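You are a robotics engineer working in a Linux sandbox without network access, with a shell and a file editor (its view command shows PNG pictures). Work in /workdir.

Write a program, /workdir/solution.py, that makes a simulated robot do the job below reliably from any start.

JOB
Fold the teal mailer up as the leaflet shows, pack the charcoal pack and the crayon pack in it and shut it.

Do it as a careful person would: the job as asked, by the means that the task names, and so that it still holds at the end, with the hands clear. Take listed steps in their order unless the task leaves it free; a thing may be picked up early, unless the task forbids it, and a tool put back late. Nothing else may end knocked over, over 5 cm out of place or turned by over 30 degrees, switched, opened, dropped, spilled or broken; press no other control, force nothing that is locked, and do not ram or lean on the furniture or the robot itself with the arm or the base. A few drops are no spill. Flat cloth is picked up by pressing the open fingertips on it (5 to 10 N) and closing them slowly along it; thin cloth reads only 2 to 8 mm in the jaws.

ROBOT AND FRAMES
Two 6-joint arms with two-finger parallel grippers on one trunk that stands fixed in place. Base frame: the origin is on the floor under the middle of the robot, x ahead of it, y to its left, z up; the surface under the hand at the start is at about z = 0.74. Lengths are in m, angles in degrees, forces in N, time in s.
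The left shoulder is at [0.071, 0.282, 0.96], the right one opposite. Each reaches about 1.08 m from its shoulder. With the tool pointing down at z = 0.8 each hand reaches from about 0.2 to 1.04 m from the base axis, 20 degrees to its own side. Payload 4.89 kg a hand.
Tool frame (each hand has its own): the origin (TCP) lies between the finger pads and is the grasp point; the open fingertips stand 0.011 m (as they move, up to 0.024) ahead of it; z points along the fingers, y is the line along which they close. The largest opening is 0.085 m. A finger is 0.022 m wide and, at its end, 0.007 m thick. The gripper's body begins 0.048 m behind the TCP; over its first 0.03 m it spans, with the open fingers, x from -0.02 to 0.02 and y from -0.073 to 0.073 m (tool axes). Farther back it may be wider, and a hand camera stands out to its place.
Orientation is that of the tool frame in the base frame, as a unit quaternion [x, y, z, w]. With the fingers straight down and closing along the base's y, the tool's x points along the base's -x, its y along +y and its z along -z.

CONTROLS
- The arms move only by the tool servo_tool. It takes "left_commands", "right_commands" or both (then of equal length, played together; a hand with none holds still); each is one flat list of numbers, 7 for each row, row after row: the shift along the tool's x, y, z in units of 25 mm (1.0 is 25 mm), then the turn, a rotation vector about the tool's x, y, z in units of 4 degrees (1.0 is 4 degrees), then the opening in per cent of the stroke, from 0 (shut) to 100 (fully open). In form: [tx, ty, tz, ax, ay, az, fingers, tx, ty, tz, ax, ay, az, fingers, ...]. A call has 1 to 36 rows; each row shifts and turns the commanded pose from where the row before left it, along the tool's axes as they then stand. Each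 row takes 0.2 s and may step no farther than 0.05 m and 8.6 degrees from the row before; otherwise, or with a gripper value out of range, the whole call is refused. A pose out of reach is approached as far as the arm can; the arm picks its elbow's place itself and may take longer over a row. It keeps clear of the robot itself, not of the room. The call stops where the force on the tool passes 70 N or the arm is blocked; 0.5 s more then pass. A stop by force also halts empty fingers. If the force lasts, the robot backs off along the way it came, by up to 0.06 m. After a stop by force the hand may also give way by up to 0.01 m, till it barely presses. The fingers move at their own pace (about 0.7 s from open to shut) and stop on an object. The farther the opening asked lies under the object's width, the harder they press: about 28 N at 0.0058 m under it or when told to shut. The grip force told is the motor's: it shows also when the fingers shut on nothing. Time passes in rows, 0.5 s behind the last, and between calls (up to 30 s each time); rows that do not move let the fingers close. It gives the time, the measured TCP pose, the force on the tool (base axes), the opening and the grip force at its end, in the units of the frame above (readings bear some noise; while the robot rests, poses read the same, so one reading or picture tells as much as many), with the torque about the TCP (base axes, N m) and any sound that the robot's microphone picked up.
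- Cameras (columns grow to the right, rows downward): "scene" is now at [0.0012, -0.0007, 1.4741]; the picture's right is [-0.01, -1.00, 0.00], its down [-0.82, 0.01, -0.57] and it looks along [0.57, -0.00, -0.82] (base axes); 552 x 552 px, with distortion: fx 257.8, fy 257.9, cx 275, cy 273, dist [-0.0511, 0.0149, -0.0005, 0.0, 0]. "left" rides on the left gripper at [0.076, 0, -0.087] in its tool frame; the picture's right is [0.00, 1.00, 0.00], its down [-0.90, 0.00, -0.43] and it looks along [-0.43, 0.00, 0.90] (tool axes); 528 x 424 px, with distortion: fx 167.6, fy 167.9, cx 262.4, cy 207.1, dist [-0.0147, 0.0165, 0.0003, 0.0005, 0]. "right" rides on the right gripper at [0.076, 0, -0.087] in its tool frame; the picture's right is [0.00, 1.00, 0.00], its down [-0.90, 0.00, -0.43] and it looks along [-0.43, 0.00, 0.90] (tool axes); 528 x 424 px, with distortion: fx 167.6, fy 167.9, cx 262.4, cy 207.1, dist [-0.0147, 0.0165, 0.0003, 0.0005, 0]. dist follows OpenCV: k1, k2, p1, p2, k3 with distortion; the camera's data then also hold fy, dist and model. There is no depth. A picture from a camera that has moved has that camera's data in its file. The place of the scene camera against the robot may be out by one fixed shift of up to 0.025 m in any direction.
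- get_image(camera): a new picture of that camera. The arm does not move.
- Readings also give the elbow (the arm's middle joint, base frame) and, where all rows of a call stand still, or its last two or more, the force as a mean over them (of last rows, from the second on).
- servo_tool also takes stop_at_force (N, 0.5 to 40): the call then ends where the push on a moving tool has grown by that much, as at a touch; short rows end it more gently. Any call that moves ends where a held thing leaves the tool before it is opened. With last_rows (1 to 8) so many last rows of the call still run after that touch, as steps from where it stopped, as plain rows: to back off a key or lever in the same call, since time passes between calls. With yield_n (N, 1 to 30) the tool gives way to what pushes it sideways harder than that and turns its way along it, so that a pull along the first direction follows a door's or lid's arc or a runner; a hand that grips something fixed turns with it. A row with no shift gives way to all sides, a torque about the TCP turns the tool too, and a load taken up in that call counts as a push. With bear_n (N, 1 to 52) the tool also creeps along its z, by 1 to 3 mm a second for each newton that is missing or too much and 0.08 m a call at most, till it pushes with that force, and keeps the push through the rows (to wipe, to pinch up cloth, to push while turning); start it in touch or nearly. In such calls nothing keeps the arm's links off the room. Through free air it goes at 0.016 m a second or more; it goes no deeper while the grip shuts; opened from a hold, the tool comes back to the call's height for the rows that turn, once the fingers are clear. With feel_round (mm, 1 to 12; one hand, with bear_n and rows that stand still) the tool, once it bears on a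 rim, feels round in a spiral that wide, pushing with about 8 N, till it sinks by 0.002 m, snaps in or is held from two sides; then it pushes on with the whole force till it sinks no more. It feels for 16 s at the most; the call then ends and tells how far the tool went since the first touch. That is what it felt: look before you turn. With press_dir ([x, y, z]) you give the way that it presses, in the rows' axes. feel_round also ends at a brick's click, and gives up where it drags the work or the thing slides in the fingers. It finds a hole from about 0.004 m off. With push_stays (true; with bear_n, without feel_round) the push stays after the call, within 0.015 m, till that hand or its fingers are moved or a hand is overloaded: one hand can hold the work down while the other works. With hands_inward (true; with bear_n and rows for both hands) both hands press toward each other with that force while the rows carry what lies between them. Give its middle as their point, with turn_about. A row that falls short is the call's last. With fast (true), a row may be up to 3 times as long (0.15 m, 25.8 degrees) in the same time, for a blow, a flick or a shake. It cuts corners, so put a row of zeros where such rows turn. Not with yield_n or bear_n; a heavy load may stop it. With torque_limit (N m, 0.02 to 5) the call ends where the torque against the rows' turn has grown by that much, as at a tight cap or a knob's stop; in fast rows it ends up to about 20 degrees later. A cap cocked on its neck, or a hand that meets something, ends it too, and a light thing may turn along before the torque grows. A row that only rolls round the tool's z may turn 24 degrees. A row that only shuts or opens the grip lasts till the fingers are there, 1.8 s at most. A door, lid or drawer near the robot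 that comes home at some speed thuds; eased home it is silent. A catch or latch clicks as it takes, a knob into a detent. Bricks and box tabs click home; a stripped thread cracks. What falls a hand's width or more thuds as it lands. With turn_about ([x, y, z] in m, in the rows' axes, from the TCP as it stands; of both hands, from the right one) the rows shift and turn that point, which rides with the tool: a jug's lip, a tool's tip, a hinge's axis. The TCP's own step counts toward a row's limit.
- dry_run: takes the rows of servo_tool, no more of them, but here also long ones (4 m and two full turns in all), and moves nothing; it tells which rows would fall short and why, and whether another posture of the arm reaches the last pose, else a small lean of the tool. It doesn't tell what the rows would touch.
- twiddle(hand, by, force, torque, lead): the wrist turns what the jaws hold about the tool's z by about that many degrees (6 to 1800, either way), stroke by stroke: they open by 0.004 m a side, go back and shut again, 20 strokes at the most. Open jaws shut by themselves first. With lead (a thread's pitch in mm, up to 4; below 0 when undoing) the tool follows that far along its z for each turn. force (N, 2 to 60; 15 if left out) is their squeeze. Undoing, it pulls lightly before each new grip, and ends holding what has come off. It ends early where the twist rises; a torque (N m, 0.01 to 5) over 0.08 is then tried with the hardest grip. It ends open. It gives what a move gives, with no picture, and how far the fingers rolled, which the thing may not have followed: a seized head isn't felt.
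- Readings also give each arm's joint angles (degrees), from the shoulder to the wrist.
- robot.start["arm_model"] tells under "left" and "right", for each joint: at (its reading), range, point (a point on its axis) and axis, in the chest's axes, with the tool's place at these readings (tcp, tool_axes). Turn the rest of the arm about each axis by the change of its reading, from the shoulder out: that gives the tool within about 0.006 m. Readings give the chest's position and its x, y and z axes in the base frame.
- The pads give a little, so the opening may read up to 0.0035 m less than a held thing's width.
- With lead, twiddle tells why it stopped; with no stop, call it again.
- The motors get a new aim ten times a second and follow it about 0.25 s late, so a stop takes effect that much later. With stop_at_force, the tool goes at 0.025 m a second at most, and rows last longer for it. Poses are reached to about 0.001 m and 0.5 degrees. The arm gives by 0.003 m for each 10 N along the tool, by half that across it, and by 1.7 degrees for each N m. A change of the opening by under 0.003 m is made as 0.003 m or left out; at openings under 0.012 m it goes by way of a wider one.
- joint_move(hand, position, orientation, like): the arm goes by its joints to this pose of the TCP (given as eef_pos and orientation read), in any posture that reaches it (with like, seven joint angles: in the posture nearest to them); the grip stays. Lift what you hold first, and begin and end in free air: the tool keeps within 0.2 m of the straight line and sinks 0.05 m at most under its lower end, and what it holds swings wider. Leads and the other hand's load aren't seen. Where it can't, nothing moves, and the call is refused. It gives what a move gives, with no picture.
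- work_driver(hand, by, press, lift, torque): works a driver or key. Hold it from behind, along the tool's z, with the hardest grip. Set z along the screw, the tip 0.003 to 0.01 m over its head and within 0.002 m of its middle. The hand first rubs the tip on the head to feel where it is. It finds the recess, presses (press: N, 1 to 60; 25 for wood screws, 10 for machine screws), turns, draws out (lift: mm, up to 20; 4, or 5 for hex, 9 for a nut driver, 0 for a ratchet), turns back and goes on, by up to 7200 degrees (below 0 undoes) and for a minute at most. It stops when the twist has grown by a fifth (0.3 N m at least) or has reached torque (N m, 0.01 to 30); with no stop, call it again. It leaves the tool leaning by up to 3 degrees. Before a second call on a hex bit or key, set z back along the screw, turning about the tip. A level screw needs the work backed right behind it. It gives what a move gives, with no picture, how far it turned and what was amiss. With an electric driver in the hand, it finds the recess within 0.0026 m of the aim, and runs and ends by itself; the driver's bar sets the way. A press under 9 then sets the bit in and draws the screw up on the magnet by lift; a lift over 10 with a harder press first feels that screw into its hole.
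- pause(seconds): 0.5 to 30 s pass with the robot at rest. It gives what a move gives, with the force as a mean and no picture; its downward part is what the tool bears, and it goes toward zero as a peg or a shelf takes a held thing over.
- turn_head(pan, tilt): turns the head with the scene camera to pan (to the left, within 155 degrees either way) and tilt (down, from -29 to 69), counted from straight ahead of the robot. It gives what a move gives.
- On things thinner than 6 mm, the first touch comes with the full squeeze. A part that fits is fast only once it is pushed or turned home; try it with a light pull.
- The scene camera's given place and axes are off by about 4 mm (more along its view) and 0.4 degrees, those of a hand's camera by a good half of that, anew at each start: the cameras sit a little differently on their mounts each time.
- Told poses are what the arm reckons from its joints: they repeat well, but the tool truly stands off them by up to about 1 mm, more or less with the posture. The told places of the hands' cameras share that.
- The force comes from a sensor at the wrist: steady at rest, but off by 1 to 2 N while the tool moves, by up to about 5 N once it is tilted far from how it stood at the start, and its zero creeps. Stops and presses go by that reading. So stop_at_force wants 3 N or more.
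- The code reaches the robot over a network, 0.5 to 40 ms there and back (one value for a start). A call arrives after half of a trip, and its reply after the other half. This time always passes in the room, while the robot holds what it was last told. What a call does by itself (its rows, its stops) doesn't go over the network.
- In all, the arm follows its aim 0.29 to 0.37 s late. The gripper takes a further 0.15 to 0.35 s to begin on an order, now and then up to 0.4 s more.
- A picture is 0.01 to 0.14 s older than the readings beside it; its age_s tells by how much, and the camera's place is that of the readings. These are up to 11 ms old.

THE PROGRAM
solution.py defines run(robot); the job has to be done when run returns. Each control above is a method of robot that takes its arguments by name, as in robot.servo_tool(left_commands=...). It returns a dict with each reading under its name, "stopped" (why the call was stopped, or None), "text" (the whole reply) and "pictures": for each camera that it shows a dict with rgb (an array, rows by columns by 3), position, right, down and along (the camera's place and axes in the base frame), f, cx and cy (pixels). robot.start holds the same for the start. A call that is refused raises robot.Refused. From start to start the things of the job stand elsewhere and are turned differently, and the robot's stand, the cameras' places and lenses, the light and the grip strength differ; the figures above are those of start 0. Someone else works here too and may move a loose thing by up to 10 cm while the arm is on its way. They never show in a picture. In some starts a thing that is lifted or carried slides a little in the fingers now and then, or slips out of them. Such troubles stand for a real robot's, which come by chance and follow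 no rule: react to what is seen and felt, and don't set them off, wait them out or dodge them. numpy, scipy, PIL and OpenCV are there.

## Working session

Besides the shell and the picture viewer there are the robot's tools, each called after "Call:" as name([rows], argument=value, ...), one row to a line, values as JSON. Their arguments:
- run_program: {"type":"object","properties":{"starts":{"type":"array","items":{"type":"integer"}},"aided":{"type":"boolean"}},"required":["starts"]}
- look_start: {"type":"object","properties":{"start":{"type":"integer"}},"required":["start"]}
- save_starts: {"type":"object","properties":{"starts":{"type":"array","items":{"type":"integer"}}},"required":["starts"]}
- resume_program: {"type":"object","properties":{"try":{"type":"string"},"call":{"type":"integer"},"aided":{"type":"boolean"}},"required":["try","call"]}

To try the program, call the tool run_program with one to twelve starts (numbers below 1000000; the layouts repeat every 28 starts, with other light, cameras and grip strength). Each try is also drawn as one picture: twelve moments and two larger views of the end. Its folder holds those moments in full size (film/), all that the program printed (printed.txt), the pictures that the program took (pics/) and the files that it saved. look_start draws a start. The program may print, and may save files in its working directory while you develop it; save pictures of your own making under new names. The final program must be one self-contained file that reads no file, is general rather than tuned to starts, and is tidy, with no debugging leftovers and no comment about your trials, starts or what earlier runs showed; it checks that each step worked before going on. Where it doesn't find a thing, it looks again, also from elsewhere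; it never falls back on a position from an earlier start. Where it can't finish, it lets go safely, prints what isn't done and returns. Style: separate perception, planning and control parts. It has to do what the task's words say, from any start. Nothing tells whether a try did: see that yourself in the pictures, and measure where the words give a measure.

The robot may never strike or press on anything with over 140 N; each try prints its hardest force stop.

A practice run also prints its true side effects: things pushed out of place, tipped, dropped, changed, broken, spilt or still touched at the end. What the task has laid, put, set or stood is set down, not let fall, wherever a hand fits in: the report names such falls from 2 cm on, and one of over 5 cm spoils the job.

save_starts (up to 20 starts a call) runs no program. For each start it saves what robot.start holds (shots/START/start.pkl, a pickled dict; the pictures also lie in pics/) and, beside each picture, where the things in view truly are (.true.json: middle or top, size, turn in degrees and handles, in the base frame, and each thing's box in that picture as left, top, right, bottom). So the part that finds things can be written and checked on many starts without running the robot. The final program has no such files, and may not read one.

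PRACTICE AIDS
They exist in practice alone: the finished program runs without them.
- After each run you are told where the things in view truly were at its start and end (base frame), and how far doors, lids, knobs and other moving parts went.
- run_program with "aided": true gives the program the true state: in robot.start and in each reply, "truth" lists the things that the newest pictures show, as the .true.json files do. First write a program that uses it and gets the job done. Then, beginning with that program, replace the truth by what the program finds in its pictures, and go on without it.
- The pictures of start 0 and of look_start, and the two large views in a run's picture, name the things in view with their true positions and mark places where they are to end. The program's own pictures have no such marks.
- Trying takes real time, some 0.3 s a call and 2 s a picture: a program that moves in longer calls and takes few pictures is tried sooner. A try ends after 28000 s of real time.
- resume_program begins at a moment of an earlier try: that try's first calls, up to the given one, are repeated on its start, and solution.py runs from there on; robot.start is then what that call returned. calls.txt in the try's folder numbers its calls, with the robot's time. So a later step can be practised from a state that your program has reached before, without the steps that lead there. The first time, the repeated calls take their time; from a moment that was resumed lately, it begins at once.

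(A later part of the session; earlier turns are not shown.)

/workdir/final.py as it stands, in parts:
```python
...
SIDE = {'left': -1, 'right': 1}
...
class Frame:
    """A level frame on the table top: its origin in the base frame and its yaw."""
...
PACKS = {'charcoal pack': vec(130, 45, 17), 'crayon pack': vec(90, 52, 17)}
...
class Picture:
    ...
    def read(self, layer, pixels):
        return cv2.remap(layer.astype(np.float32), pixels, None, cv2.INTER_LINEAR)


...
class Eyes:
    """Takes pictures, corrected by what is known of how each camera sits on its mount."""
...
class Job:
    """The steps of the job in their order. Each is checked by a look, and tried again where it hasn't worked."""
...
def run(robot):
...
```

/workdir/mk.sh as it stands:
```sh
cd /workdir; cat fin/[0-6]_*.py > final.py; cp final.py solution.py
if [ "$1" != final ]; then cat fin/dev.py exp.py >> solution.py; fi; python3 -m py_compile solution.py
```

```bash
cd /workdir && cat > mock.py <<'E'
# smoke test: runs final.py against a kinematic stand-in (belief = truth); checks row limits and wrist reach
import sys,pickle,json,traceback
exec(compile(open('/workdir/final.py').read(),'final.py','exec'))
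np.set_printoptions(precision=0,suppress=True,linewidth=200)
def stack():
    f=sys._getframe(2); n=[]
    while f:
        if type(f.f_locals.get('self')).__name__=='Job' and f.f_code.co_name not in('achieve','fold','do','attempt'): n.append((f.f_code.co_name,f.f_lineno-f.f_code.co_firstlineno,f.f_locals))
        f=f.f_back
    return n
class Mock:
    class Refused(Exception): pass
    def __init__(s,n):
        s.start=pickle.load(open(f'/workdir/shots/{n}/start.pkl','rb')); s.st=dict(s.start); s.t=0; s.n=0; s.worst={}; s.time={}
    def servo_tool(s,left_commands=None,right_commands=None,**o):
        st=s.st=dict(s.st); s.n+=1; k=stack(); names=[x[0] for x in k]; st['heard']=None
        if left_commands and right_commands: assert len(left_commands)==len(right_commands)
        for h,c in (('left',left_commands),('right',right_commands)):
            if not c: continue
            c=np.array(c).reshape(-1,7); assert 1<=len(c)<=36 and np.isfinite(c).all()
            p=1000*np.array(st[h+'_eef_pos']); R=Rot.from_quat(st[h+'_orientation']); dt=.5
            for r in c:
                if np.linalg.norm(r[:3])*25>50 or np.linalg.norm(r[3:6])*4>8.6: print('ROW TOO LONG',k[0][:2],r)
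                p=p+R.apply(25*r[:3]); R=R*Rot.from_rotvec(4*r[3:6],degrees=True); dt+=max(.2,np.linalg.norm(r[:3])*('stop_at_force' in o))
                d=np.linalg.norm(p-R.apply([0,0,242])-[71,-SIDE[h]*282,960]); key=(k[0][0],k[0][1],h); s.worst[key]=max(s.worst.get(key,0),d)
            st[h+'_eef_pos']=list(p/1000); st[h+'_orientation']=list(R.as_quat()); w=r[6]*.85
            if w<1 and (h==J.holder or names[0] in('steady','fold_tuck')): w=3
            for nm,_,loc in k:
                if 'name' in loc and abs(w-(PACKS[loc['name']][1]-7))<.1: w+=6
            st[h+'_width']=w/1000
            if 'make_side' in names and 7.9<w<8.1: st['heard']='click, click'
        s.t+=dt; s.time[names[-1]]=s.time.get(names[-1],0)+dt; st['clock']=s.t
        return st
    def turn_head(s,**o): return s.st
    def pause(s,**o): return s.st
    def get_image(s,camera): s.n+=1; return s.start
_t=track_mailer; _p=find_pack; _e=find_edge; _i=Job.__init__
def track_mailer(p,m,slack,unsure=()):
    r=_t(p,m,slack,unsure) if p[0].camera=='scene' or FULL else None
    return r if p[0].camera=='scene' else m
def find_pack(p,name,near,span,bottom=0.,*a,**k):
    r=_p(p,name,near,span,bottom,*a,**k)
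    if span<400: return near
    t=[t for t in TR if t['name']==name]
    return r or Frame(np.array(t[0]['centre'])*1000,t[0]['yaw']) if t else Frame((650,330 if name[1]=='h' else -330),20)
def find_edge(p,c): return _e(p,c) if p.camera=='scene' else None
_c=Eyes.calibrate
def cal(s,p,m,c):
    _c(s,p,m,c)
    for k in c: s.mounts[k]=np.full(6,1e-6)
    return m
Eyes.calibrate=cal
def init(s,r):
    global J; _i(s,r); J=s
Job.__init__=init
FULL='-f' in sys.argv
import glob
for n in [a for a in sys.argv[1:] if a.isdigit()]:
    TR=json.load(open(glob.glob(f'/workdir/shots/{n}/pics/*scene.true.json')[0])); TR=TR if isinstance(TR,list) else [v for v in TR.values() if isinstance(v,list)][0]
    m=Mock(n); print('start',n,end=' ')
    try: run(m)
    except Exception: traceback.print_exc()
    print('  calls',m.n,'time %.0f'%m.t,'far:',{f'{k[0]}:{k[1]}{k[2][0]}':int(v) for k,v in m.worst.items() if v>835})
    if '-t' in sys.argv: print({k:int(v) for k,v in m.time.items()})
E
bash mk.sh; time python3 mock.py 0 9 21 -t
```

```text
start 0 The mailer is folded, packed and shut.
  calls 251 time 494 far: {}
{'survey': 4, 'clear_the_way': 15, 'square_up': 9, 'calibrate': 28, 'raise_back_wall': 55, 'look': 8, 'raise_front_wall': 24, 'fold_flap': 158, 'make_side': 71, 'fold_tuck': 23, 'pack': 61, 'shut_lid': 32, 'leave': 1}
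start 9 The mailer is folded, packed and shut.
  calls 263 time 519 far: {'pick_up:7r': 866, 'pick_up:16r': 835, 'tip_lid_onto_fingers:2r': 888, 'tip_lid_onto_fingers:4r': 888, 'tip_lid_onto_fingers:5r': 882, 'raise_back_wall:12r': 860}
{'survey': 4, 'clear_the_way': 16, 'square_up': 34, 'calibrate': 28, 'raise_back_wall': 55, 'look': 8, 'raise_front_wall': 24, 'fold_flap': 157, 'make_side': 71, 'fold_tuck': 23, 'pack': 60, 'shut_lid': 32, 'leave': 1}
start 21 The mailer is folded, packed and shut.
  calls 274 time 534 far: {'pick_up:7l': 853, 'tip_lid_onto_fingers:2r': 879, 'tip_lid_onto_fingers:4r': 880, 'tip_lid_onto_fingers:5r': 873, 'raise_back_wall:12r': 852}
{'survey': 4, 'clear_the_way': 34, 'square_up': 33, 'calibrate': 28, 'raise_back_wall': 55, 'look': 8, 'raise_front_wall': 24, 'fold_flap': 157, 'make_side': 71, 'fold_tuck': 23, 'pack': 58, 'shut_lid': 32, 'leave': 1}
real	0m9.152s
user	0m9.963s
sys	0m0.479s
```

Call:
run_program(starts=[0,9,21], aided=true)

```text
start 0: the program ran to its end; ended at 550 s after 273 calls; force stops 2, the hardest at 73 N; side effects: none; picture: runs/048_start0/film.png
truly, at the start (base frame, m): teal mailer middle [0.58, -0.016, 0.741], turned -84.0 degrees; charcoal pack middle [0.652, 0.329, 0.748], turned 64.0 degrees; teal mailer inside top [0.584, -0.016, 0.743], turned -84.0 degrees; crayon pack middle [0.484, -0.329, 0.748], turned 147.0 degrees; teal mailer right inner wall middle [0.602, -0.219, 0.741], turned to 0.0 degrees (shut 90.0, open 0.0); teal mailer right wall top middle [0.598, -0.185, 0.741], turned to 0.0 degrees (shut 90.0, open 0.0); teal mailer right front ear middle [0.51, -0.148, 0.741], turned to -0.0 degrees (shut 90.0, open 0.0); teal mailer right outer wall middle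 [0.595, -0.15, 0.741], turned to -0.0 degrees (shut 90.0, open 0.0); teal mailer left inner wall middle [0.559, 0.187, 0.741], turned to 0.0 degrees (shut 90.0, open 0.0); teal mailer left lid wing middle [0.737, 0.116, 0.741], turned to 0.0 degrees (shut 90.0, open 0.0); teal mailer left back ear middle [0.651, 0.116, 0.741], turned to 0.0 degrees (shut 90.0, open 0.0); teal mailer left wall top middle [0.563, 0.153, 0.741], turned to 0.0 degrees (shut 90.0, open 0.0); teal mailer right back ear middle [0.677, -0.13, 0.741], turned to 0.0 degrees (shut 90.0, open 0.0); teal mailer left outer wall middle [0.566, 0.118, 0.741], turned to -0.0 degrees (shut 90.0, open 0.0); teal mailer front wall middle [0.496, -0.025, 0.741], turned to 0.0 degrees (shut 90.0, open 0.0); teal mailer right lid wing middle [0.761, -0.113, 0.741], turned to 0.0 degrees (shut 90.0, open 0.0)
truly, at the end (base frame, m): teal mailer middle [0.55, 0.001, 0.741], turned -90.0 degrees; charcoal pack middle [0.653, 0.324, 0.748], turned 0.0 degrees; teal mailer inside top [0.554, 0.001, 0.743], turned -90.0 degrees; crayon pack middle [0.495, -0.344, 0.748], turned 180.0 degrees; teal mailer left lid wing middle [0.604, 0.116, 0.857], turned to 0.2 degrees (shut 90.0, open 0.0); teal mailer right lid wing middle [0.605, -0.114, 0.857], turned to 0.2 degrees (shut 90.0, open 0.0); teal mailer left wall top middle [0.55, 0.101, 0.804], turned to 93.4 degrees (shut 90.0, open 0.0); teal mailer right wall top middle [0.55, -0.099, 0.805], turned to 77.4 degrees (shut 90.0, open 0.0); teal mailer tuck flap middle [0.605, 0.001, 0.937], turned to 0.9 degrees (shut 90.0, open 0.0); teal mailer left back ear middle [0.58, 0.101, 0.772], turned to 89.5 degrees (shut 90.0, open 0.0); teal mailer left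 outer wall middle [0.55, 0.104, 0.773], turned to 89.6 degrees (shut 90.0, open 0.0); teal mailer right back ear middle [0.581, -0.099, 0.772], turned to 89.5 degrees (shut 90.0, open 0.0); teal mailer right outer wall middle [0.55, -0.103, 0.773], turned to 89.7 degrees (shut 90.0, open 0.0); teal mailer right inner wall middle [0.55, -0.096, 0.775], turned to 101.8 degrees (shut 90.0, open 0.0); teal mailer left inner wall middle [0.55, 0.097, 0.773], turned to 85.9 degrees (shut 90.0, open 0.0); teal mailer left front ear middle [0.519, 0.101, 0.772], turned to 89.5 degrees (shut 90.0, open 0.0)
truly, parts that move: teal mailer right inner wall turns from 90 (shut) to 0 (open) degrees: 0 at the start, -0.1 to 121.5 on the way, 101.8 at the end; teal mailer right wall top turns from 90 (shut) to 0 (open) degrees: 0 at the start, -0.1 to 80 on the way, 77.4 at the end; teal mailer right front ear turns from 90 (shut) to 0 (open) degrees: -0 at the start, -5 to 151.1 on the way, 89.5 at the end; teal mailer right outer wall turns from 90 (shut) to 0 (open) degrees: -0 at the start, -0 to 90.4 on the way, 89.7 at the end; teal mailer left inner wall turns from 90 (shut) to 0 (open) degrees: 0 at the start, -0.1 to 99.2 on the way, 85.9 at the end; teal mailer left lid wing turns from 90 (shut) to 0 (open) degrees: 0 at the start, 0 to 0.3 on the way, 0.2 at the end; teal mailer left back ear turns from 90 (shut) to 0 (open) degrees: 0 at the start, -36.4 to 146 on the way, 89.5 at the end; teal mailer left wall top turns from 90 (shut) to 0 (open) degrees: 0 at the start, -0.1 to 97.6 on the way, 93.4 at the end
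the blank is not squared up yet (stopped in row 17 (right hand): the force on the tool passed its limit at 70 N (the readings are from after the stop); the commanded pose is now the measured one); backing off
the left side wall is not locked yet (stopped in row 1 (left hand): the force on the tool passed its limit at 73 N (the readings are from after the stop); the commanded pose is now the measured one); backing off
Not done: the left side wall is not locked.

start 9: the program ran to its end; ended at 147 s after 82 calls; force stops 0; side effects: none; picture: runs/048_start9/film.png
truly, at the start (base frame, m): teal mailer middle [0.818, 0.061, 0.741], turned 111.0 degrees; charcoal pack middle [0.746, 0.39, 0.748], turned 9.0 degrees; teal mailer inside top [0.814, 0.06, 0.743], turned 111.0 degrees; crayon pack middle [0.913, -0.257, 0.748], turned 63.0 degrees; teal mailer right lid wing middle [0.618, 0.109, 0.741], turned to 0.0 degrees (shut 90.0, open 0.0); teal mailer right inner wall middle [0.746, 0.252, 0.741], turned to 0.0 degrees (shut 90.0, open 0.0); teal mailer right back ear middle [0.695, 0.147, 0.741], turned to 0.0 degrees (shut 90.0, open 0.0); teal mailer right wall top middle [0.758, 0.22, 0.741], turned to 0.0 degrees (shut 90.0, open 0.0); teal mailer right outer wall middle [0.77, 0.187, 0.741], turned to -0.0 degrees (shut 90.0, open 0.0)
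truly, at the end (base frame, m): teal mailer middle [0.698, 0.038, 0.742], turned -149.0 degrees; charcoal pack middle [0.746, 0.39, 0.748], turned 9.0 degrees; teal mailer inside top [0.7, 0.034, 0.743], turned -149.0 degrees; crayon pack middle [0.845, -0.311, 0.748], turned 0.0 degrees; teal mailer left front ear middle [0.759, 0.174, 0.742], turned to 0.4 degrees (shut 90.0, open 0.0); teal mailer right lid wing middle [0.688, -0.167, 0.742], turned to 0.5 degrees (shut 90.0, open 0.0); teal mailer tuck flap middle [0.828, -0.176, 0.742], turned to -0.0 degrees (shut 90.0, open 0.0); teal mailer left wall top middle [0.843, 0.126, 0.742], turned to 0.0 degrees (shut 90.0, open 0.0); teal mailer left outer wall middle [0.813, 0.108, 0.742], turned to 0.0 degrees (shut 90.0, open 0.0); teal mailer lid middle [0.786, -0.107, 0.742], turned to 0.0 degrees (shut 90.0, open 0.0); teal mailer left inner wall middle [0.872, 0.144, 0.742], turned to -0.0 degrees (shut 90.0, open 0.0); teal mailer front wall middle [0.653, 0.11, 0.741], turned to 0.0 degrees (shut 90.0, open 0.0); teal mailer right back ear middle [0.636, -0.099, 0.742], turned to 1.0 degrees (shut 90.0, open 0.0); teal mailer back wall middle [0.742, -0.035, 0.742], turned to -0.0 degrees (shut 90.0, open 0.0); teal mailer left back ear middle [0.847, 0.03, 0.742], turned to 0.8 degrees (shut 90.0, open 0.0); teal mailer left lid wing middle [0.884, -0.047, 0.742], turned to 0.6 degrees (shut 90.0, open 0.0)
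truly, parts that move: teal mailer right lid wing turns from 90 (shut) to 0 (open) degrees: 0 at the start, 0 to 0.5 on the way, 0.5 at the end; teal mailer right inner wall turns from 90 (shut) to 0 (open) degrees: 0 at the start, 0 to 0.1 on the way, 0.1 at the end; teal mailer right back ear turns from 90 (shut) to 0 (open) degrees: 0 at the start, 0 to 1 on the way, 1 at the end; teal mailer right wall top turns from 90 (shut) to 0 (open) degrees: 0 at the start, -0.1 to 0.2 on the way, 0.1 at the end; teal mailer right outer wall turns from 90 (shut) to 0 (open) degrees: -0 at the start, -0 to 0.4 on the way, 0.1 at the end; teal mailer right front ear turns from 90 (shut) to 0 (open) degrees: -0 at the start, -0 to 0.4 on the way, 0.4 at the end; teal mailer front wall turns from 90 (shut) to 0 (open) degrees: 0 at the start, 0 to 0.3 on the way, 0 at the end; teal mailer back wall turns from 90 (shut) to 0 (open) degrees: -0 at the start, -0 to -0 on the way, -0 at the end
the crayon pack lies in the way yet (it is not between the jaws); backing off
Not done: the blank is not squared up.

start 21: the program ran to its end; ended at 130 s after 71 calls; force stops 0; side effects: none; picture: runs/048_start21/film.png
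truly, at the start (base frame, m): teal mailer middle [0.687, 0.109, 0.741], turned 124.0 degrees; charcoal pack middle [0.918, 0.248, 0.748], turned 116.0 degrees; teal mailer inside top [0.684, 0.106, 0.743], turned 124.0 degrees; crayon pack middle [0.734, -0.278, 0.748], turned 100.0 degrees; teal mailer right inner wall middle [0.574, 0.279, 0.741], turned to 0.0 degrees (shut 90.0, open 0.0); teal mailer right wall top middle [0.593, 0.25, 0.741], turned to 0.0 degrees (shut 90.0, open 0.0); teal mailer right outer wall middle [0.613, 0.221, 0.741], turned to -0.0 degrees (shut 90.0, open 0.0); teal mailer right back ear middle [0.549, 0.165, 0.741], turned to 0.0 degrees (shut 90.0, open 0.0); teal mailer right front ear middle [0.689, 0.258, 0.741], turned to -0.0 degrees (shut 90.0, open 0.0); teal mailer right lid wing middle [0.482, 0.111, 0.741], turned to -0.0 degrees (shut 90.0, open 0.0); teal mailer left lid wing middle [0.609, -0.081, 0.741], turned to 0.0 degrees (shut 90.0, open 0.0); teal mailer tuck flap middle [0.479, -0.029, 0.741], turned to -0.0 degrees (shut 90.0, open 0.0); teal mailer back wall middle [0.616, 0.061, 0.741], turned to -0.0 degrees (shut 90.0, open 0.0); teal mailer left back ear middle [0.685, -0.041, 0.741], turned to 0.0 degrees (shut 90.0, open 0.0); teal mailer front wall middle [0.758, 0.156, 0.741], turned to 0.0 degrees (shut 90.0, open 0.0); teal mailer lid middle [0.546, 0.015, 0.741], turned to -0.0 degrees (shut 90.0, open 0.0)
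truly, at the end (base frame, m): teal mailer middle [0.67, 0.013, 0.742], turned -112.0 degrees; charcoal pack middle [0.849, 0.336, 0.748], turned 180.0 degrees; teal mailer inside top [0.674, 0.012, 0.743], turned -112.0 degrees; crayon pack middle [0.734, -0.328, 0.748], turned -180.0 degrees; teal mailer left inner wall middle [0.748, 0.202, 0.742], turned to -0.0 degrees (shut 90.0, open 0.0); teal mailer left wall top middle [0.735, 0.17, 0.742], turned to -0.1 degrees (shut 90.0, open 0.0); teal mailer right lid wing middle [0.784, -0.158, 0.742], turned to 0.6 degrees (shut 90.0, open 0.0); teal mailer left outer wall middle [0.721, 0.138, 0.742], turned to 0.2 degrees (shut 90.0, open 0.0); teal mailer right back ear middle [0.701, -0.133, 0.742], turned to 1.0 degrees (shut 90.0, open 0.0); teal mailer left front ear middle [0.639, 0.16, 0.742], turned to 0.6 degrees (shut 90.0, open 0.0); teal mailer left back ear middle [0.795, 0.096, 0.742], turned to 0.9 degrees (shut 90.0, open 0.0); teal mailer right inner wall middle [0.593, -0.176, 0.742], turned to 0.0 degrees (shut 90.0, open 0.0); teal mailer right wall top middle [0.606, -0.144, 0.742], turned to -0.0 degrees (shut 90.0, open 0.0); teal mailer right outer wall middle [0.619, -0.112, 0.742], turned to 0.1 degrees (shut 90.0, open 0.0); teal mailer lid middle [0.827, -0.051, 0.742], turned to 0.0 degrees (shut 90.0, open 0.0); teal mailer left lid wing middle [0.871, 0.056, 0.742], turned to 0.8 degrees (shut 90.0, open 0.0)
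truly, parts that move: teal mailer right inner wall turns from 90 (shut) to 0 (open) degrees: 0 at the start, 0 to 0 on the way, 0 at the end; teal mailer right wall top turns from 90 (shut) to 0 (open) degrees: 0 at the start, 0 to 0 on the way, -0 at the end; teal mailer right outer wall turns from 90 (shut) to 0 (open) degrees: -0 at the start, -0 to 0.2 on the way, 0.1 at the end; teal mailer right back ear turns from 90 (shut) to 0 (open) degrees: 0 at the start, 0 to 1 on the way, 1 at the end; teal mailer right front ear turns from 90 (shut) to 0 (open) degrees: -0 at the start, -0 to 0.7 on the way, 0.7 at the end; teal mailer right lid wing turns from 90 (shut) to 0 (open) degrees: -0 at the start, -0 to 0.6 on the way, 0.6 at the end; teal mailer left lid wing turns from 90 (shut) to 0 (open) degrees: 0 at the start, 0 to 0.8 on the way, 0.8 at the end; teal mailer tuck flap turns from 90 (shut) to 0 (open) degrees: -0 at the start, -0 to -0 on the way, -0 at the end
Not done: the blank is not squared up.
```

```bash
cd /workdir && cut -c1-230 runs/048_start9/log.txt
```

```text
1 3s overview:2<survey   
  SEE 2 scene [204  63]  err[-13.7  26.4  -0.4] 
  EDGE scene (np.float64(528.9), -89.23)
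3 6s look:3<survey L[107 -29 230]F0w0 |[ 14. -25.9 -0. ]   
  SEE 4 left [280  35]  err[-0.9  4.  -0.2] 
  EDGE scene (np.float64(540.5), -89.74)
  PACK 2 ch scene None
6 10s overview:2<seek_pack L[549 152 289]F0w0 R[-425 516 290]F0w0 |[ 0.8 -4.4 0.5]   
  PACK 7 ch scene None
8 13s overview:2<seek_pack L[549 151 290]F1w0 R[-425 516 290]F0w0 |[ 0.8 -4.4 0.5]   
  PACK 9 ch scene None
10 16s overview:2<seek_pack L[549 151 290]F1w0 R[-425 516 290]F0w0 |[ 0.8 -4.4 0.5]   
  PACK 11 ch scene [-4.1 -6.4  3. ]
  PACK 2 cr scene [ 3.6 -0.4 -3. ]
12 20s pick_up:7<set_aside R[-327 16 107]F0w85 |[ 0.8 -4.1 0.1]   
  PACK 13 cr right [ 1.8  0.9 -1. ]
14 21s pick_up:16<set_aside R[-329 17 30]F0w76 |[ 0.8 -4.1 0.1]   
15 23s pick_up:17<set_aside R[-328 17 4]F1w76 |[ 0.8 -4.1 0.1]   
16 26s pick_up:18<set_aside R[-328 17 4]F1w52 |[ 0.8 -4.1 0.1] cr[ 913. -256. 751.]t0   
17 27s pick_up:19<set_aside R[-328 17 20]F1w52 |[ 0.8 -4.1 0.1] cr[ 913. -256. 767.]t0   
18 29s set_aside:3<clear_the_way R[-351 84 45]F0w45 |[ 0.8 -4.1 0.1] cr[ 879. -283. 748.]t0 stopped in row 8 (right hand): the held thing left the tool; the commanded pose is now the measured one  
19 30s set_aside:3<clear_the_way R[-356 100 21]F0w45 |[ 0.8 -4.1 0.1]   
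20 33s back_off:7<clear_the_way R[-356 100 110]F0w57 |[ 0.8 -4.1 0.1]   
21 35s withdraw:2<back_off R[-135 62 229]F1w0 |[ 0.8 -4.1 0.1]   
22 38s pick_up:7<set_aside R[-328 17 110]F1w85 |[ 0.8 -4.1 0.1]   
  PACK 23 cr right [0.5 0.8 1. ]
24 40s pick_up:12<set_aside R[-328 17 221]F1w85 |[ 0.8 -4.1 0.1]   
25 42s pick_up:7<set_aside R[-342 59 110]F1w85 |[ 0.8 -4.1 0.1]   
  PACK 26 cr right [0.3 2.2 1. ]
27 43s pick_up:16<set_aside R[-341 59 31]F0w76 |[ 0.8 -4.1 0.1]   
28 45s pick_up:17<set_aside R[-341 59 4]F1w76 |[ 0.8 -4.1 0.1]   
29 48s pick_up:18<set_aside R[-341 59 3]F1w52 |[ 0.8 -4.1 0.1] cr[ 878. -282. 751.]t0   
30 49s pick_up:19<set_aside R[-341 59 20]F1w52 |[ 0.8 -4.1 0.1] cr[ 878. -282. 768.]t0   
31 51s set_aside:3<clear_the_way R[-356 100 20]F0w52 |[ 0.8 -4.1 0.1] cr[ 845. -311. 769.]t0   
32 52s set_aside:5<clear_the_way R[-356 101 5]F0w52 |[ 0.8 -4.1 0.1] cr[ 845. -311. 753.]t0   
33 55s set_aside:6<clear_the_way R[-356 100 110]F0w76 |[ 0.8 -4.1 0.1] cr[ 845. -311. 748.]t0   
  PACK 34 cr right [0. 2. 2.]
35 57s set_aside:8<clear_the_way R[-136 62 230]F0w0 |[ 0.8 -4.1 0.1]   
36 61s slide:3<square_up L[ 79 -14 23]F0w0 R[-79 44 21]F0w0 |[ 0.9 -4. 0.2]   
37 62s slide:4<square_up L[ 79 -15 4]F0w0 R[-79 45 4]F0w0 |[ 0.9 -4. 0.2]   
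38 66s slide:5<square_up L[62 45 2]F14w0 R[-97 104 2]F12w0 |[-12.6 38. -0.7]   
39 68s slide:7<square_up L[108 -27 222]F0w0 R[-136 63 224]F0w0 |[ 5.2 -23.9 -0.4]   
40 69s look:3<square_up R[-136 62 228]F1w0 |[ 5.2 -23.9 -0.4]   
  SEE 41 right [259  61]  err[ 2.2  1.2 -0.3] 
42 72s slide:3<square_up L[ 42 -58 22]F1w0 R[-44 88 21]F1w0 |[-2.2 -1.2 0.3]   
43 73s slide:4<square_up L[ 42 -58 4]F0w0 R[-43 88 3]F1w0 |[-2.2 -1.2 0.3]   
44 80s slide:5<square_up L[110 98 3]F12w0 R[-52 42 2]F13w0 |[30.6 13.3 31.7]   
45 82s slide:7<square_up L[-63 -66 222]F1w0 R[-18 190 224]F1w0 |[-56.7 5.7 -48.4]   
46 83s look:3<square_up R[-18 190 229]F0w0 |[-56.7 5.7 -48.4]   
  SEE 47 right [236  54]  err[ 2.5  0.2 -0.1] 
48 86s slide:3<square_up L[ 9 -69 21]F1w0 R[-9 99 21]F1w0 |[-2.5 -0.2 0.1]   
49 87s slide:4<square_up L[ 10 -69 3]F1w0 R[-9 99 3]F0w0 |[-2.5 -0.2 0.1]   
50 93s slide:5<square_up L[113 28 3]F12w0 R[-46 86 2]F13w0 |[ 7.7 7.3 14.7]   
51 96s slide:7<square_up L[-94 -45 221]F1w0 R[ 19 190 223]F0w0 |[-56.7 17.2 -49.6]   
52 96s look:3<square_up R[ 20 190 230]F0w0 |[-56.7 17.2 -49.6]   
  SEE 53 right [239  55]  err[ 3.1 -0.2  0. ] 
54 99s slide:3<square_up L[ -7 -69 21]F0w0 R[ 8 100 22]F1w0 |[-3.1 0.2 -0. ]   
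55 100s slide:4<square_up L[ -6 -69 3]F1w0 R[ 8 100 3]F0w0 |[-3.1 0.2 -0. ]   
56 106s slide:5<square_up L[104 -7 3]F15w0 R[-28 99 2]F13w0 |[ 5.4 4.7 11.2]   
57 108s slide:7<square_up L[-105 -31 221]F1w0 R[ 36 186 224]F0w0 |[-52.6 19.9 -45.6]   
58 109s look:3<square_up R[ 37 187 228]F0w0 |[-52.6 19.9 -45.6]   
  SEE 59 right [240  56]  err[ 2.8 -0.7 -0.2] 
60 111s slide:3<square_up L[-20 -67 21]F0w0 R[19 97 21]F1w0 |[-2.8 0.7 0.2]   
61 112s slide:4<square_up L[-19 -67 3]F0w0 R[19 97 3]F0w0 |[-2.8 0.7 0.2]   
62 118s slide:5<square_up L[ 89 -30 3]F14w0 R[-12 104 2]F15w0 |[ 8. 8.2 10.3]   
63 120s slide:7<square_up L[-112 -21 221]F0w0 R[ 50 182 223]F0w0 |[-43.2 21.3 -40.9]   
64 120s look:3<square_up R[ 50 182 229]F1w0 |[-43.2 21.3 -40.9]   
  SEE 65 right [243  57]  err[ 3.3 -1.3  0.1] 
66 123s slide:3<square_up L[-31 -63 22]F0w0 R[31 95 22]F0w0 |[-3.3 1.3 -0.1]   
67 124s slide:4<square_up L[-31 -63 4]F1w0 R[31 95 3]F0w0 |[-3.3 1.3 -0.1]   
68 129s slide:5<square_up L[ 70 -50 2]F12w0 R[ 2 105 2]F11w0 |[3.5 2.7 6.4]   
69 131s slide:7<square_up L[-120 -9 222]F1w0 R[ 62 177 224]F0w0 |[-40.5 21.6 -39.7]   
70 132s look:3<square_up R[ 60 178 229]F1w0 |[-40.5 21.6 -39.7]   
  SEE 71 right [247  51]  err[ 2.7 -1.3  0. ] 
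72 134s slide:3<square_up L[-62 -42 22]F1w0 R[62 72 23]F1w0 |[-2.7 1.3 -0. ]   
73 136s slide:4<square_up L[-62 -42 4]F1w0 R[63 73 4]F0w0 |[-2.7 1.3 -0. ]   
74 143s slide:5<square_up L[ 98 -17 2]F14w0 R[ -5 117 2]F16w0 |[17.1 14.8 27. ]   
75 145s slide:7<square_up L[-129 96 221]F0w0 R[131 96 223]F1w0 |[-37.1 42.3 -59. ]   
76 146s look:3<square_up R[130 96 229]F0w0 |[-37.1 42.3 -59. ]   
  SEE 77 right [257  29]  err[-0.1 -2.2  0.5] 
78 148s leave:6 L[-157 -150 241]F1w0 R[105 274 249]F1w0 |[ 0.1 2.2 -0.5]   
mounts {'scene': array([-4.7, -1.6, -8.8,  0.5, -0.7,  0.3]), 'left': array([0., 0., 0., 0., 0., 0.]), 'right': array([0., 0., 0., 0., 0., 0.])}
angles {'RW': 0, 'RIW': 0, 'RBE': 1, 'RWT': 0, 'ROW': 0, 'RFE': 0, 'FW': 0, 'BW': 0, 'L': 0, 'LOW': 0, 'LFE': 0, 'LBE': 1, 'LIW': 0, 'LWT': 0, 'LW': 1, 'T': 0}
```

```bash
cd /workdir && sed -n 1,105p runs/048_start0/log.txt | cut -c1-200
```

```text
1 3s overview:2<survey   
  SEE 2 scene [237  68]  err[-17.8  -1.3  -0.2] 
  EDGE scene (np.float64(393.0), -90.25)
3 6s look:3<survey L[-125 109 229]F1w0 |[17.8 1.8 0.2]   
  SEE 4 left [353  20]  err[ 0.3  3.4 -0.1] 
  EDGE scene (np.float64(398.2), -90.09)
  PACK 2 ch scene [-0.  -4.5 -2. ]
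  PACK 2 cr scene [-2.3 -3.9 -1. ]
6 10s pick_up:7<set_aside L[-333 108 110]F1w85 |[-0.3 -3.4 0.1]   
  PACK 7 ch left [3.1 0.4 0. ]
8 12s pick_up:16<set_aside L[-338 105 30]F0w76 |[-0.3 -3.4 0.1]   
9 14s pick_up:17<set_aside L[-338 105 4]F0w76 |[-0.3 -3.4 0.1]   
10 16s pick_up:18<set_aside L[-338 105 3]F1w44 |[-0.3 -3.4 0.1]   
11 17s pick_up:19<set_aside L[-338 105 19]F1w44 |[-0.3 -3.4 0.1] ch[652. 329. 765.]t0   
12 20s set_aside:3<clear_the_way L[-331 106 20]F0w44 |[-0.3 -3.4 0.1] ch[653. 324. 765.]t0   
13 21s set_aside:5<clear_the_way L[-331 107 5]F1w44 |[-0.3 -3.4 0.1] ch[653. 324. 750.]t0   
14 24s set_aside:6<clear_the_way L[-331 106 110]F1w76 |[-0.3 -3.4 0.1]   
  PACK 15 ch left [3. 1. 0.]
16 27s set_aside:8<clear_the_way L[-126 110 229]F0w0 |[-0.3 -3.4 0.1]   
17 29s pick_up:7<set_aside R[ 299 -128 111]F1w85 |[-0.4 -3.5 -0.1]   
  PACK 18 cr right [4.4 0.5 1. ]
19 31s pick_up:16<set_aside R[ 298 -137 31]F1w76 |[-0.4 -3.5 -0.1]   
20 33s pick_up:17<set_aside R[ 298 -137 5]F0w76 |[-0.4 -3.5 -0.1]   
21 36s pick_up:18<set_aside R[ 298 -137 4]F1w52 |[-0.4 -3.5 -0.1]   
22 37s pick_up:19<set_aside R[ 298 -137 21]F1w52 |[-0.4 -3.5 -0.1] cr[ 483. -330. 767.]t0   
23 39s set_aside:3<clear_the_way R[ 317 -129 21]F1w52 |[-0.4 -3.5 -0.1] cr[ 495. -344. 767.]t0   
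24 40s set_aside:5<clear_the_way R[ 317 -129 6]F0w52 |[-0.4 -3.5 -0.1] cr[ 495. -344. 751.]t0   
25 43s set_aside:6<clear_the_way R[ 317 -128 111]F0w76 |[-0.4 -3.5 -0.1] cr[ 495. -344. 748.]t0   
  PACK 26 cr right [4. 1. 0.]
27 46s set_aside:8<clear_the_way R[133 82 229]F0w0 |[-0.4 -3.5 -0.1]   
28 48s slide:3<square_up L[-85 18 21]F1w0 R[83 9 23]F1w0 |[-0.3 -3.5 0. ]   
29 50s slide:4<square_up L[-84 19 3]F1w0 R[85 11 3]F1w0 |[-0.3 -3.5 0. ]   
30 54s slide:5<square_up L[-103 -43 3]F3w0 R[ 65 -64 3]F2w0 |[-11.5 -44.1 -1.7] stopped in row 17 (right hand): the force on the tool passed its limit at 70 N (the readings are from after the stop); t
31 58s back_off:7 L[-103 -43 110]F1w0 |[-11.5 -44.1 -1.7]   
32 59s withdraw:2<back_off L[-125 109 229]F1w0 |[-11.5 -43.9 -1.5]   
33 63s back_off:7 R[ 65 -64 110]F1w0 |[-11.5 -43.9 -1.5]   
34 65s withdraw:2<back_off R[133 82 229]F0w0 |[-11.4 -43.9 -1.5]   
35 66s slide:3<square_up L[-85 19 22]F1w0 R[85 11 21]F0w0 |[-11.4 -43.9 -1.5]   
36 68s slide:4<square_up L[-85 19 3]F1w0 R[85 11 3]F1w0 |[-11.4 -43.9 -1.5]   
37 72s slide:5<square_up L[-105 -42 3]F14w0 R[ 63 -65 2]F12w0 |[-28.8 -88.1 -5.6]   
38 74s slide:7<square_up L[-130 96 224]F1w0 R[130 96 223]F0w0 |[ -3.8 -20. 0.4]   
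39 75s look:3<square_up R[130 96 229]F0w0 |[ -3.8 -20. 0.4]   
  SEE 40 right [330  20]  err[ 0.4 -0.9 -0. ] 
41 77s calibrate:4 R[331 95 229]F0w0 |[-0.7 0.6 -0.2]   
42 78s calibrate:6 L[-70 97 119]F0w0 |[-0.4 0.7 -0. ]   
44 81s calibrate:6 L[-147 20 208]F1w0 |[-0.4 0.7 -0. ]   
46 84s calibrate:6 L[-71 96 229]F1w0 |[-0.4 0.7 -0. ]   
48 88s calibrate:6 L[ 6 20 209]F0w0 |[-0.4 0.8 0.1]   
50 91s calibrate:8 L[-330 97 230]F1w0 |[-0.4 0.9 0. ]   
51 92s calibrate:4 L[-330 97 230]F1w0 |[-0.4 0.9 0. ]   
52 94s calibrate:6 R[ 70 96 119]F1w0 |[-0.3 0.6 0.3]   
54 97s calibrate:6 R[146 19 209]F1w0 |[-0.3 0.6 0.3]   
56 100s calibrate:6 R[ 70 95 230]F0w0 |[-0.3 0.6 0.3]   
58 103s calibrate:6 R[ -6 19 210]F0w0 |[-0.4 0.8 0.1]   
60 106s calibrate:8 R[130 95 230]F1w0 |[-0.4 0.6 0.3]   
  SEE 43 left [205  42]  err[-0.1  3.  -0. ] 
  SEE 45 left [178   6]  err[-3.4 -0.5 -0. ] 
  SEE 47 left [337   0]  err[-1.   3.6 -0.1] 
  SEE 49 left [224  60]  err[ 2.8  1.1 -0.2] 
  SEE 53 right [173  53]  err[-1.7 -0.6 -0.3] 
  SEE 55 right [168  20]  err[-1.8 -0.6 -0.2] 
  SEE 57 right [314  20]  err[-0.2 -0.6 -0.2] 
  SEE 59 right [274   5]  err[ 0.1 -0.5 -0.1] 
61 107s look:3<bring_to_edge R[130 95 230]F0w0 |[-0. -0.5 0.3]   
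  SEE 62 right [335  22]  err[ 0.7  0.3 -0.2] 
  EDGE right (np.float64(396.1), -89.93)
63 110s slide:3<bring_to_edge L[-84 16 22]F1w0 R[85 15 23]F0w0 |[-0.7 -0.2 0.1]   
64 112s slide:4<bring_to_edge L[-84 16 5]F1w0 R[84 15 5]F1w0 |[-0.7 -0.2 0.1]   
65 114s slide:5<bring_to_edge L[-81 -24 3]F12w0 R[ 87 -25 2]F15w0 |[ 1.4 -24.4 0.3]   
66 116s slide:7<bring_to_edge L[-130 95 224]F1w0 R[131 94 223]F0w0 |[-1.3 16.9 0.5]   
67 117s look:3<bring_to_edge R[131 96 229]F0w0 |[-1.3 16.9 0.5]   
  SEE 68 right [330  33]  err[0.7 0.4 0. ] 
  EDGE right (np.float64(395.8), -89.92)
69 119s slide:3<bring_to_edge L[-84 16 22]F1w0 R[85 15 22]F1w0 |[-0.7 -0.4 -0. ]   
70 121s slide:4<bring_to_edge L[-84 16 3]F1w0 R[84 15 4]F1w0 |[-0.7 -0.4 -0. ]   
71 123s slide:5<bring_to_edge L[-84 2 3]F12w0 R[85 -0 2]F13w0 |[-0.4 -8.6 -0.4]   
72 125s slide:7<bring_to_edge L[-130 95 223]F1w0 R[129 94 224]F0w0 |[-0.8 8.5 0.2]   
73 126s look:3<bring_to_edge R[130 96 229]F1w0 |[-0.8 8.5 0.2]   
  SEE 74 right [341   8]  err[ 0.3 -0.1  0.1] 
  EDGE right (np.float64(395.8), -89.91)
75 128s slide:3<bring_to_edge L[-84 14 22]F1w0 R[86 15 22]F0w0 |[-0.3 0.1 -0.1]   
76 130s slide:4<bring_to_edge L[-84 14 4]F1w0 R[86 15 3]F1w0 |[-0.3 0.1 -0.1]   
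77 132s slide:5<bring_to_edge L[-84 10 2]F11w0 R[86 9 2]F12w0 |[-0.4 -3.1 -0.4]   
78 134s slide:7<bring_to_edge L[-129 96 224]F1w0 R[130 95 224]F0w0 |[-0.9 4.2 -0.1]   
79 135s look:3<bring_to_edge R[130 96 228]F1w0 |[-0.9 4.2 -0.1]   
  SEE 80 right [336  20]  err[ 0.8 -0.1  0.1] 
  EDGE right (np.float64(395.8), -89.9)
81 137s slide:3<bring_to_edge L[-85 14 21]F0w0 R[85 15 21]F1w0 |[-0.8 0.1 -0.1]   
82 138s slide:4<bring_to_edge L[-85 14 4]F1w0 R[85 15 3]F1w0 |[-0.8 0.1 -0.1]   
83 140s slide:5<bring_to_edge L[-85 13 3]F11w0 R[85 14 2]F12w0 |[-0.8 -0.9 -0.1]   
84 142s slide:7<bring_to_edge L[-131 96 224]F1w0 R[130 95 224]F0w0 |[-0.9 2.2 -0.1]   
85 143s look:3<bring_to_edge R[130 96 229]F1w0 |[-0.9 2.2 -0.1]   
  SEE 86 right [330  20]  err[0.8 0.2 0. ] 
  EDGE right (np.float64(395.9), -89.93)
87 145s slide:3<bring_to_edge L[-86 15 21]F1w0 R[85 15 21]F1w0 |[-0.8 -0.2 -0. ]   
88 147s slide:4<bring_to_edge L[-86 15 4]F1w0 R[85 15 4]F1w0 |[-0.8 -0.2 -0. ]   
89 149s slide:5<bring_to_edge L[-86 15 3]F12w0 R[85 15 2]F13w0 |[-0.8 -0.2 -0. ]   
90 151s slide:7<bring_to_edge L[-130 96 223]F1w0 R[131 95 224]F0w0 |[-0.7 1.1 -0. ]   
91 152s look:3<bring_to_edge R[130 96 229]F0w0 |[-0.7 1.1 -0. ]   
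  SEE 92 right [296  49]  err[0.6 0.4 0.1] 
  EDGE right (np.float64(395.8), -89.94)
93 156s tip_lid_onto_fingers:2<raise_back_wall L[ -46 -104 20]F1w0 R[117 268 21]F5w0 |[-0.8 -0.4 -0.1]   
94 157s tip_lid_onto_fingers:4<raise_back_wall L[ -46 -104 -4]F3w0 R[117 268 13]F5w0 FW=-3 |[-0.8 -1.1 0. ] tilt10   
95 159s tip_lid_onto_fingers:5<raise_back_wall R[ 62 243 13]F5w0 |[-0.8 -1.1 0. ] tilt10   
96 160s tip_lid_onto_fingers:6<raise_back_wall L[ -45 -104 40]F0w0 |[-1.6 -1.7 0.4] tilt7   
```

```bash
cd /workdir && grep -n -A22 "def slide\|def drag\|def to_edge" steps.py src/*.py | cut -c1-220 | head -70; grep -n "slide\|drag" exp*.py steps.py src/*.py | head
```

```text
(no output)
```

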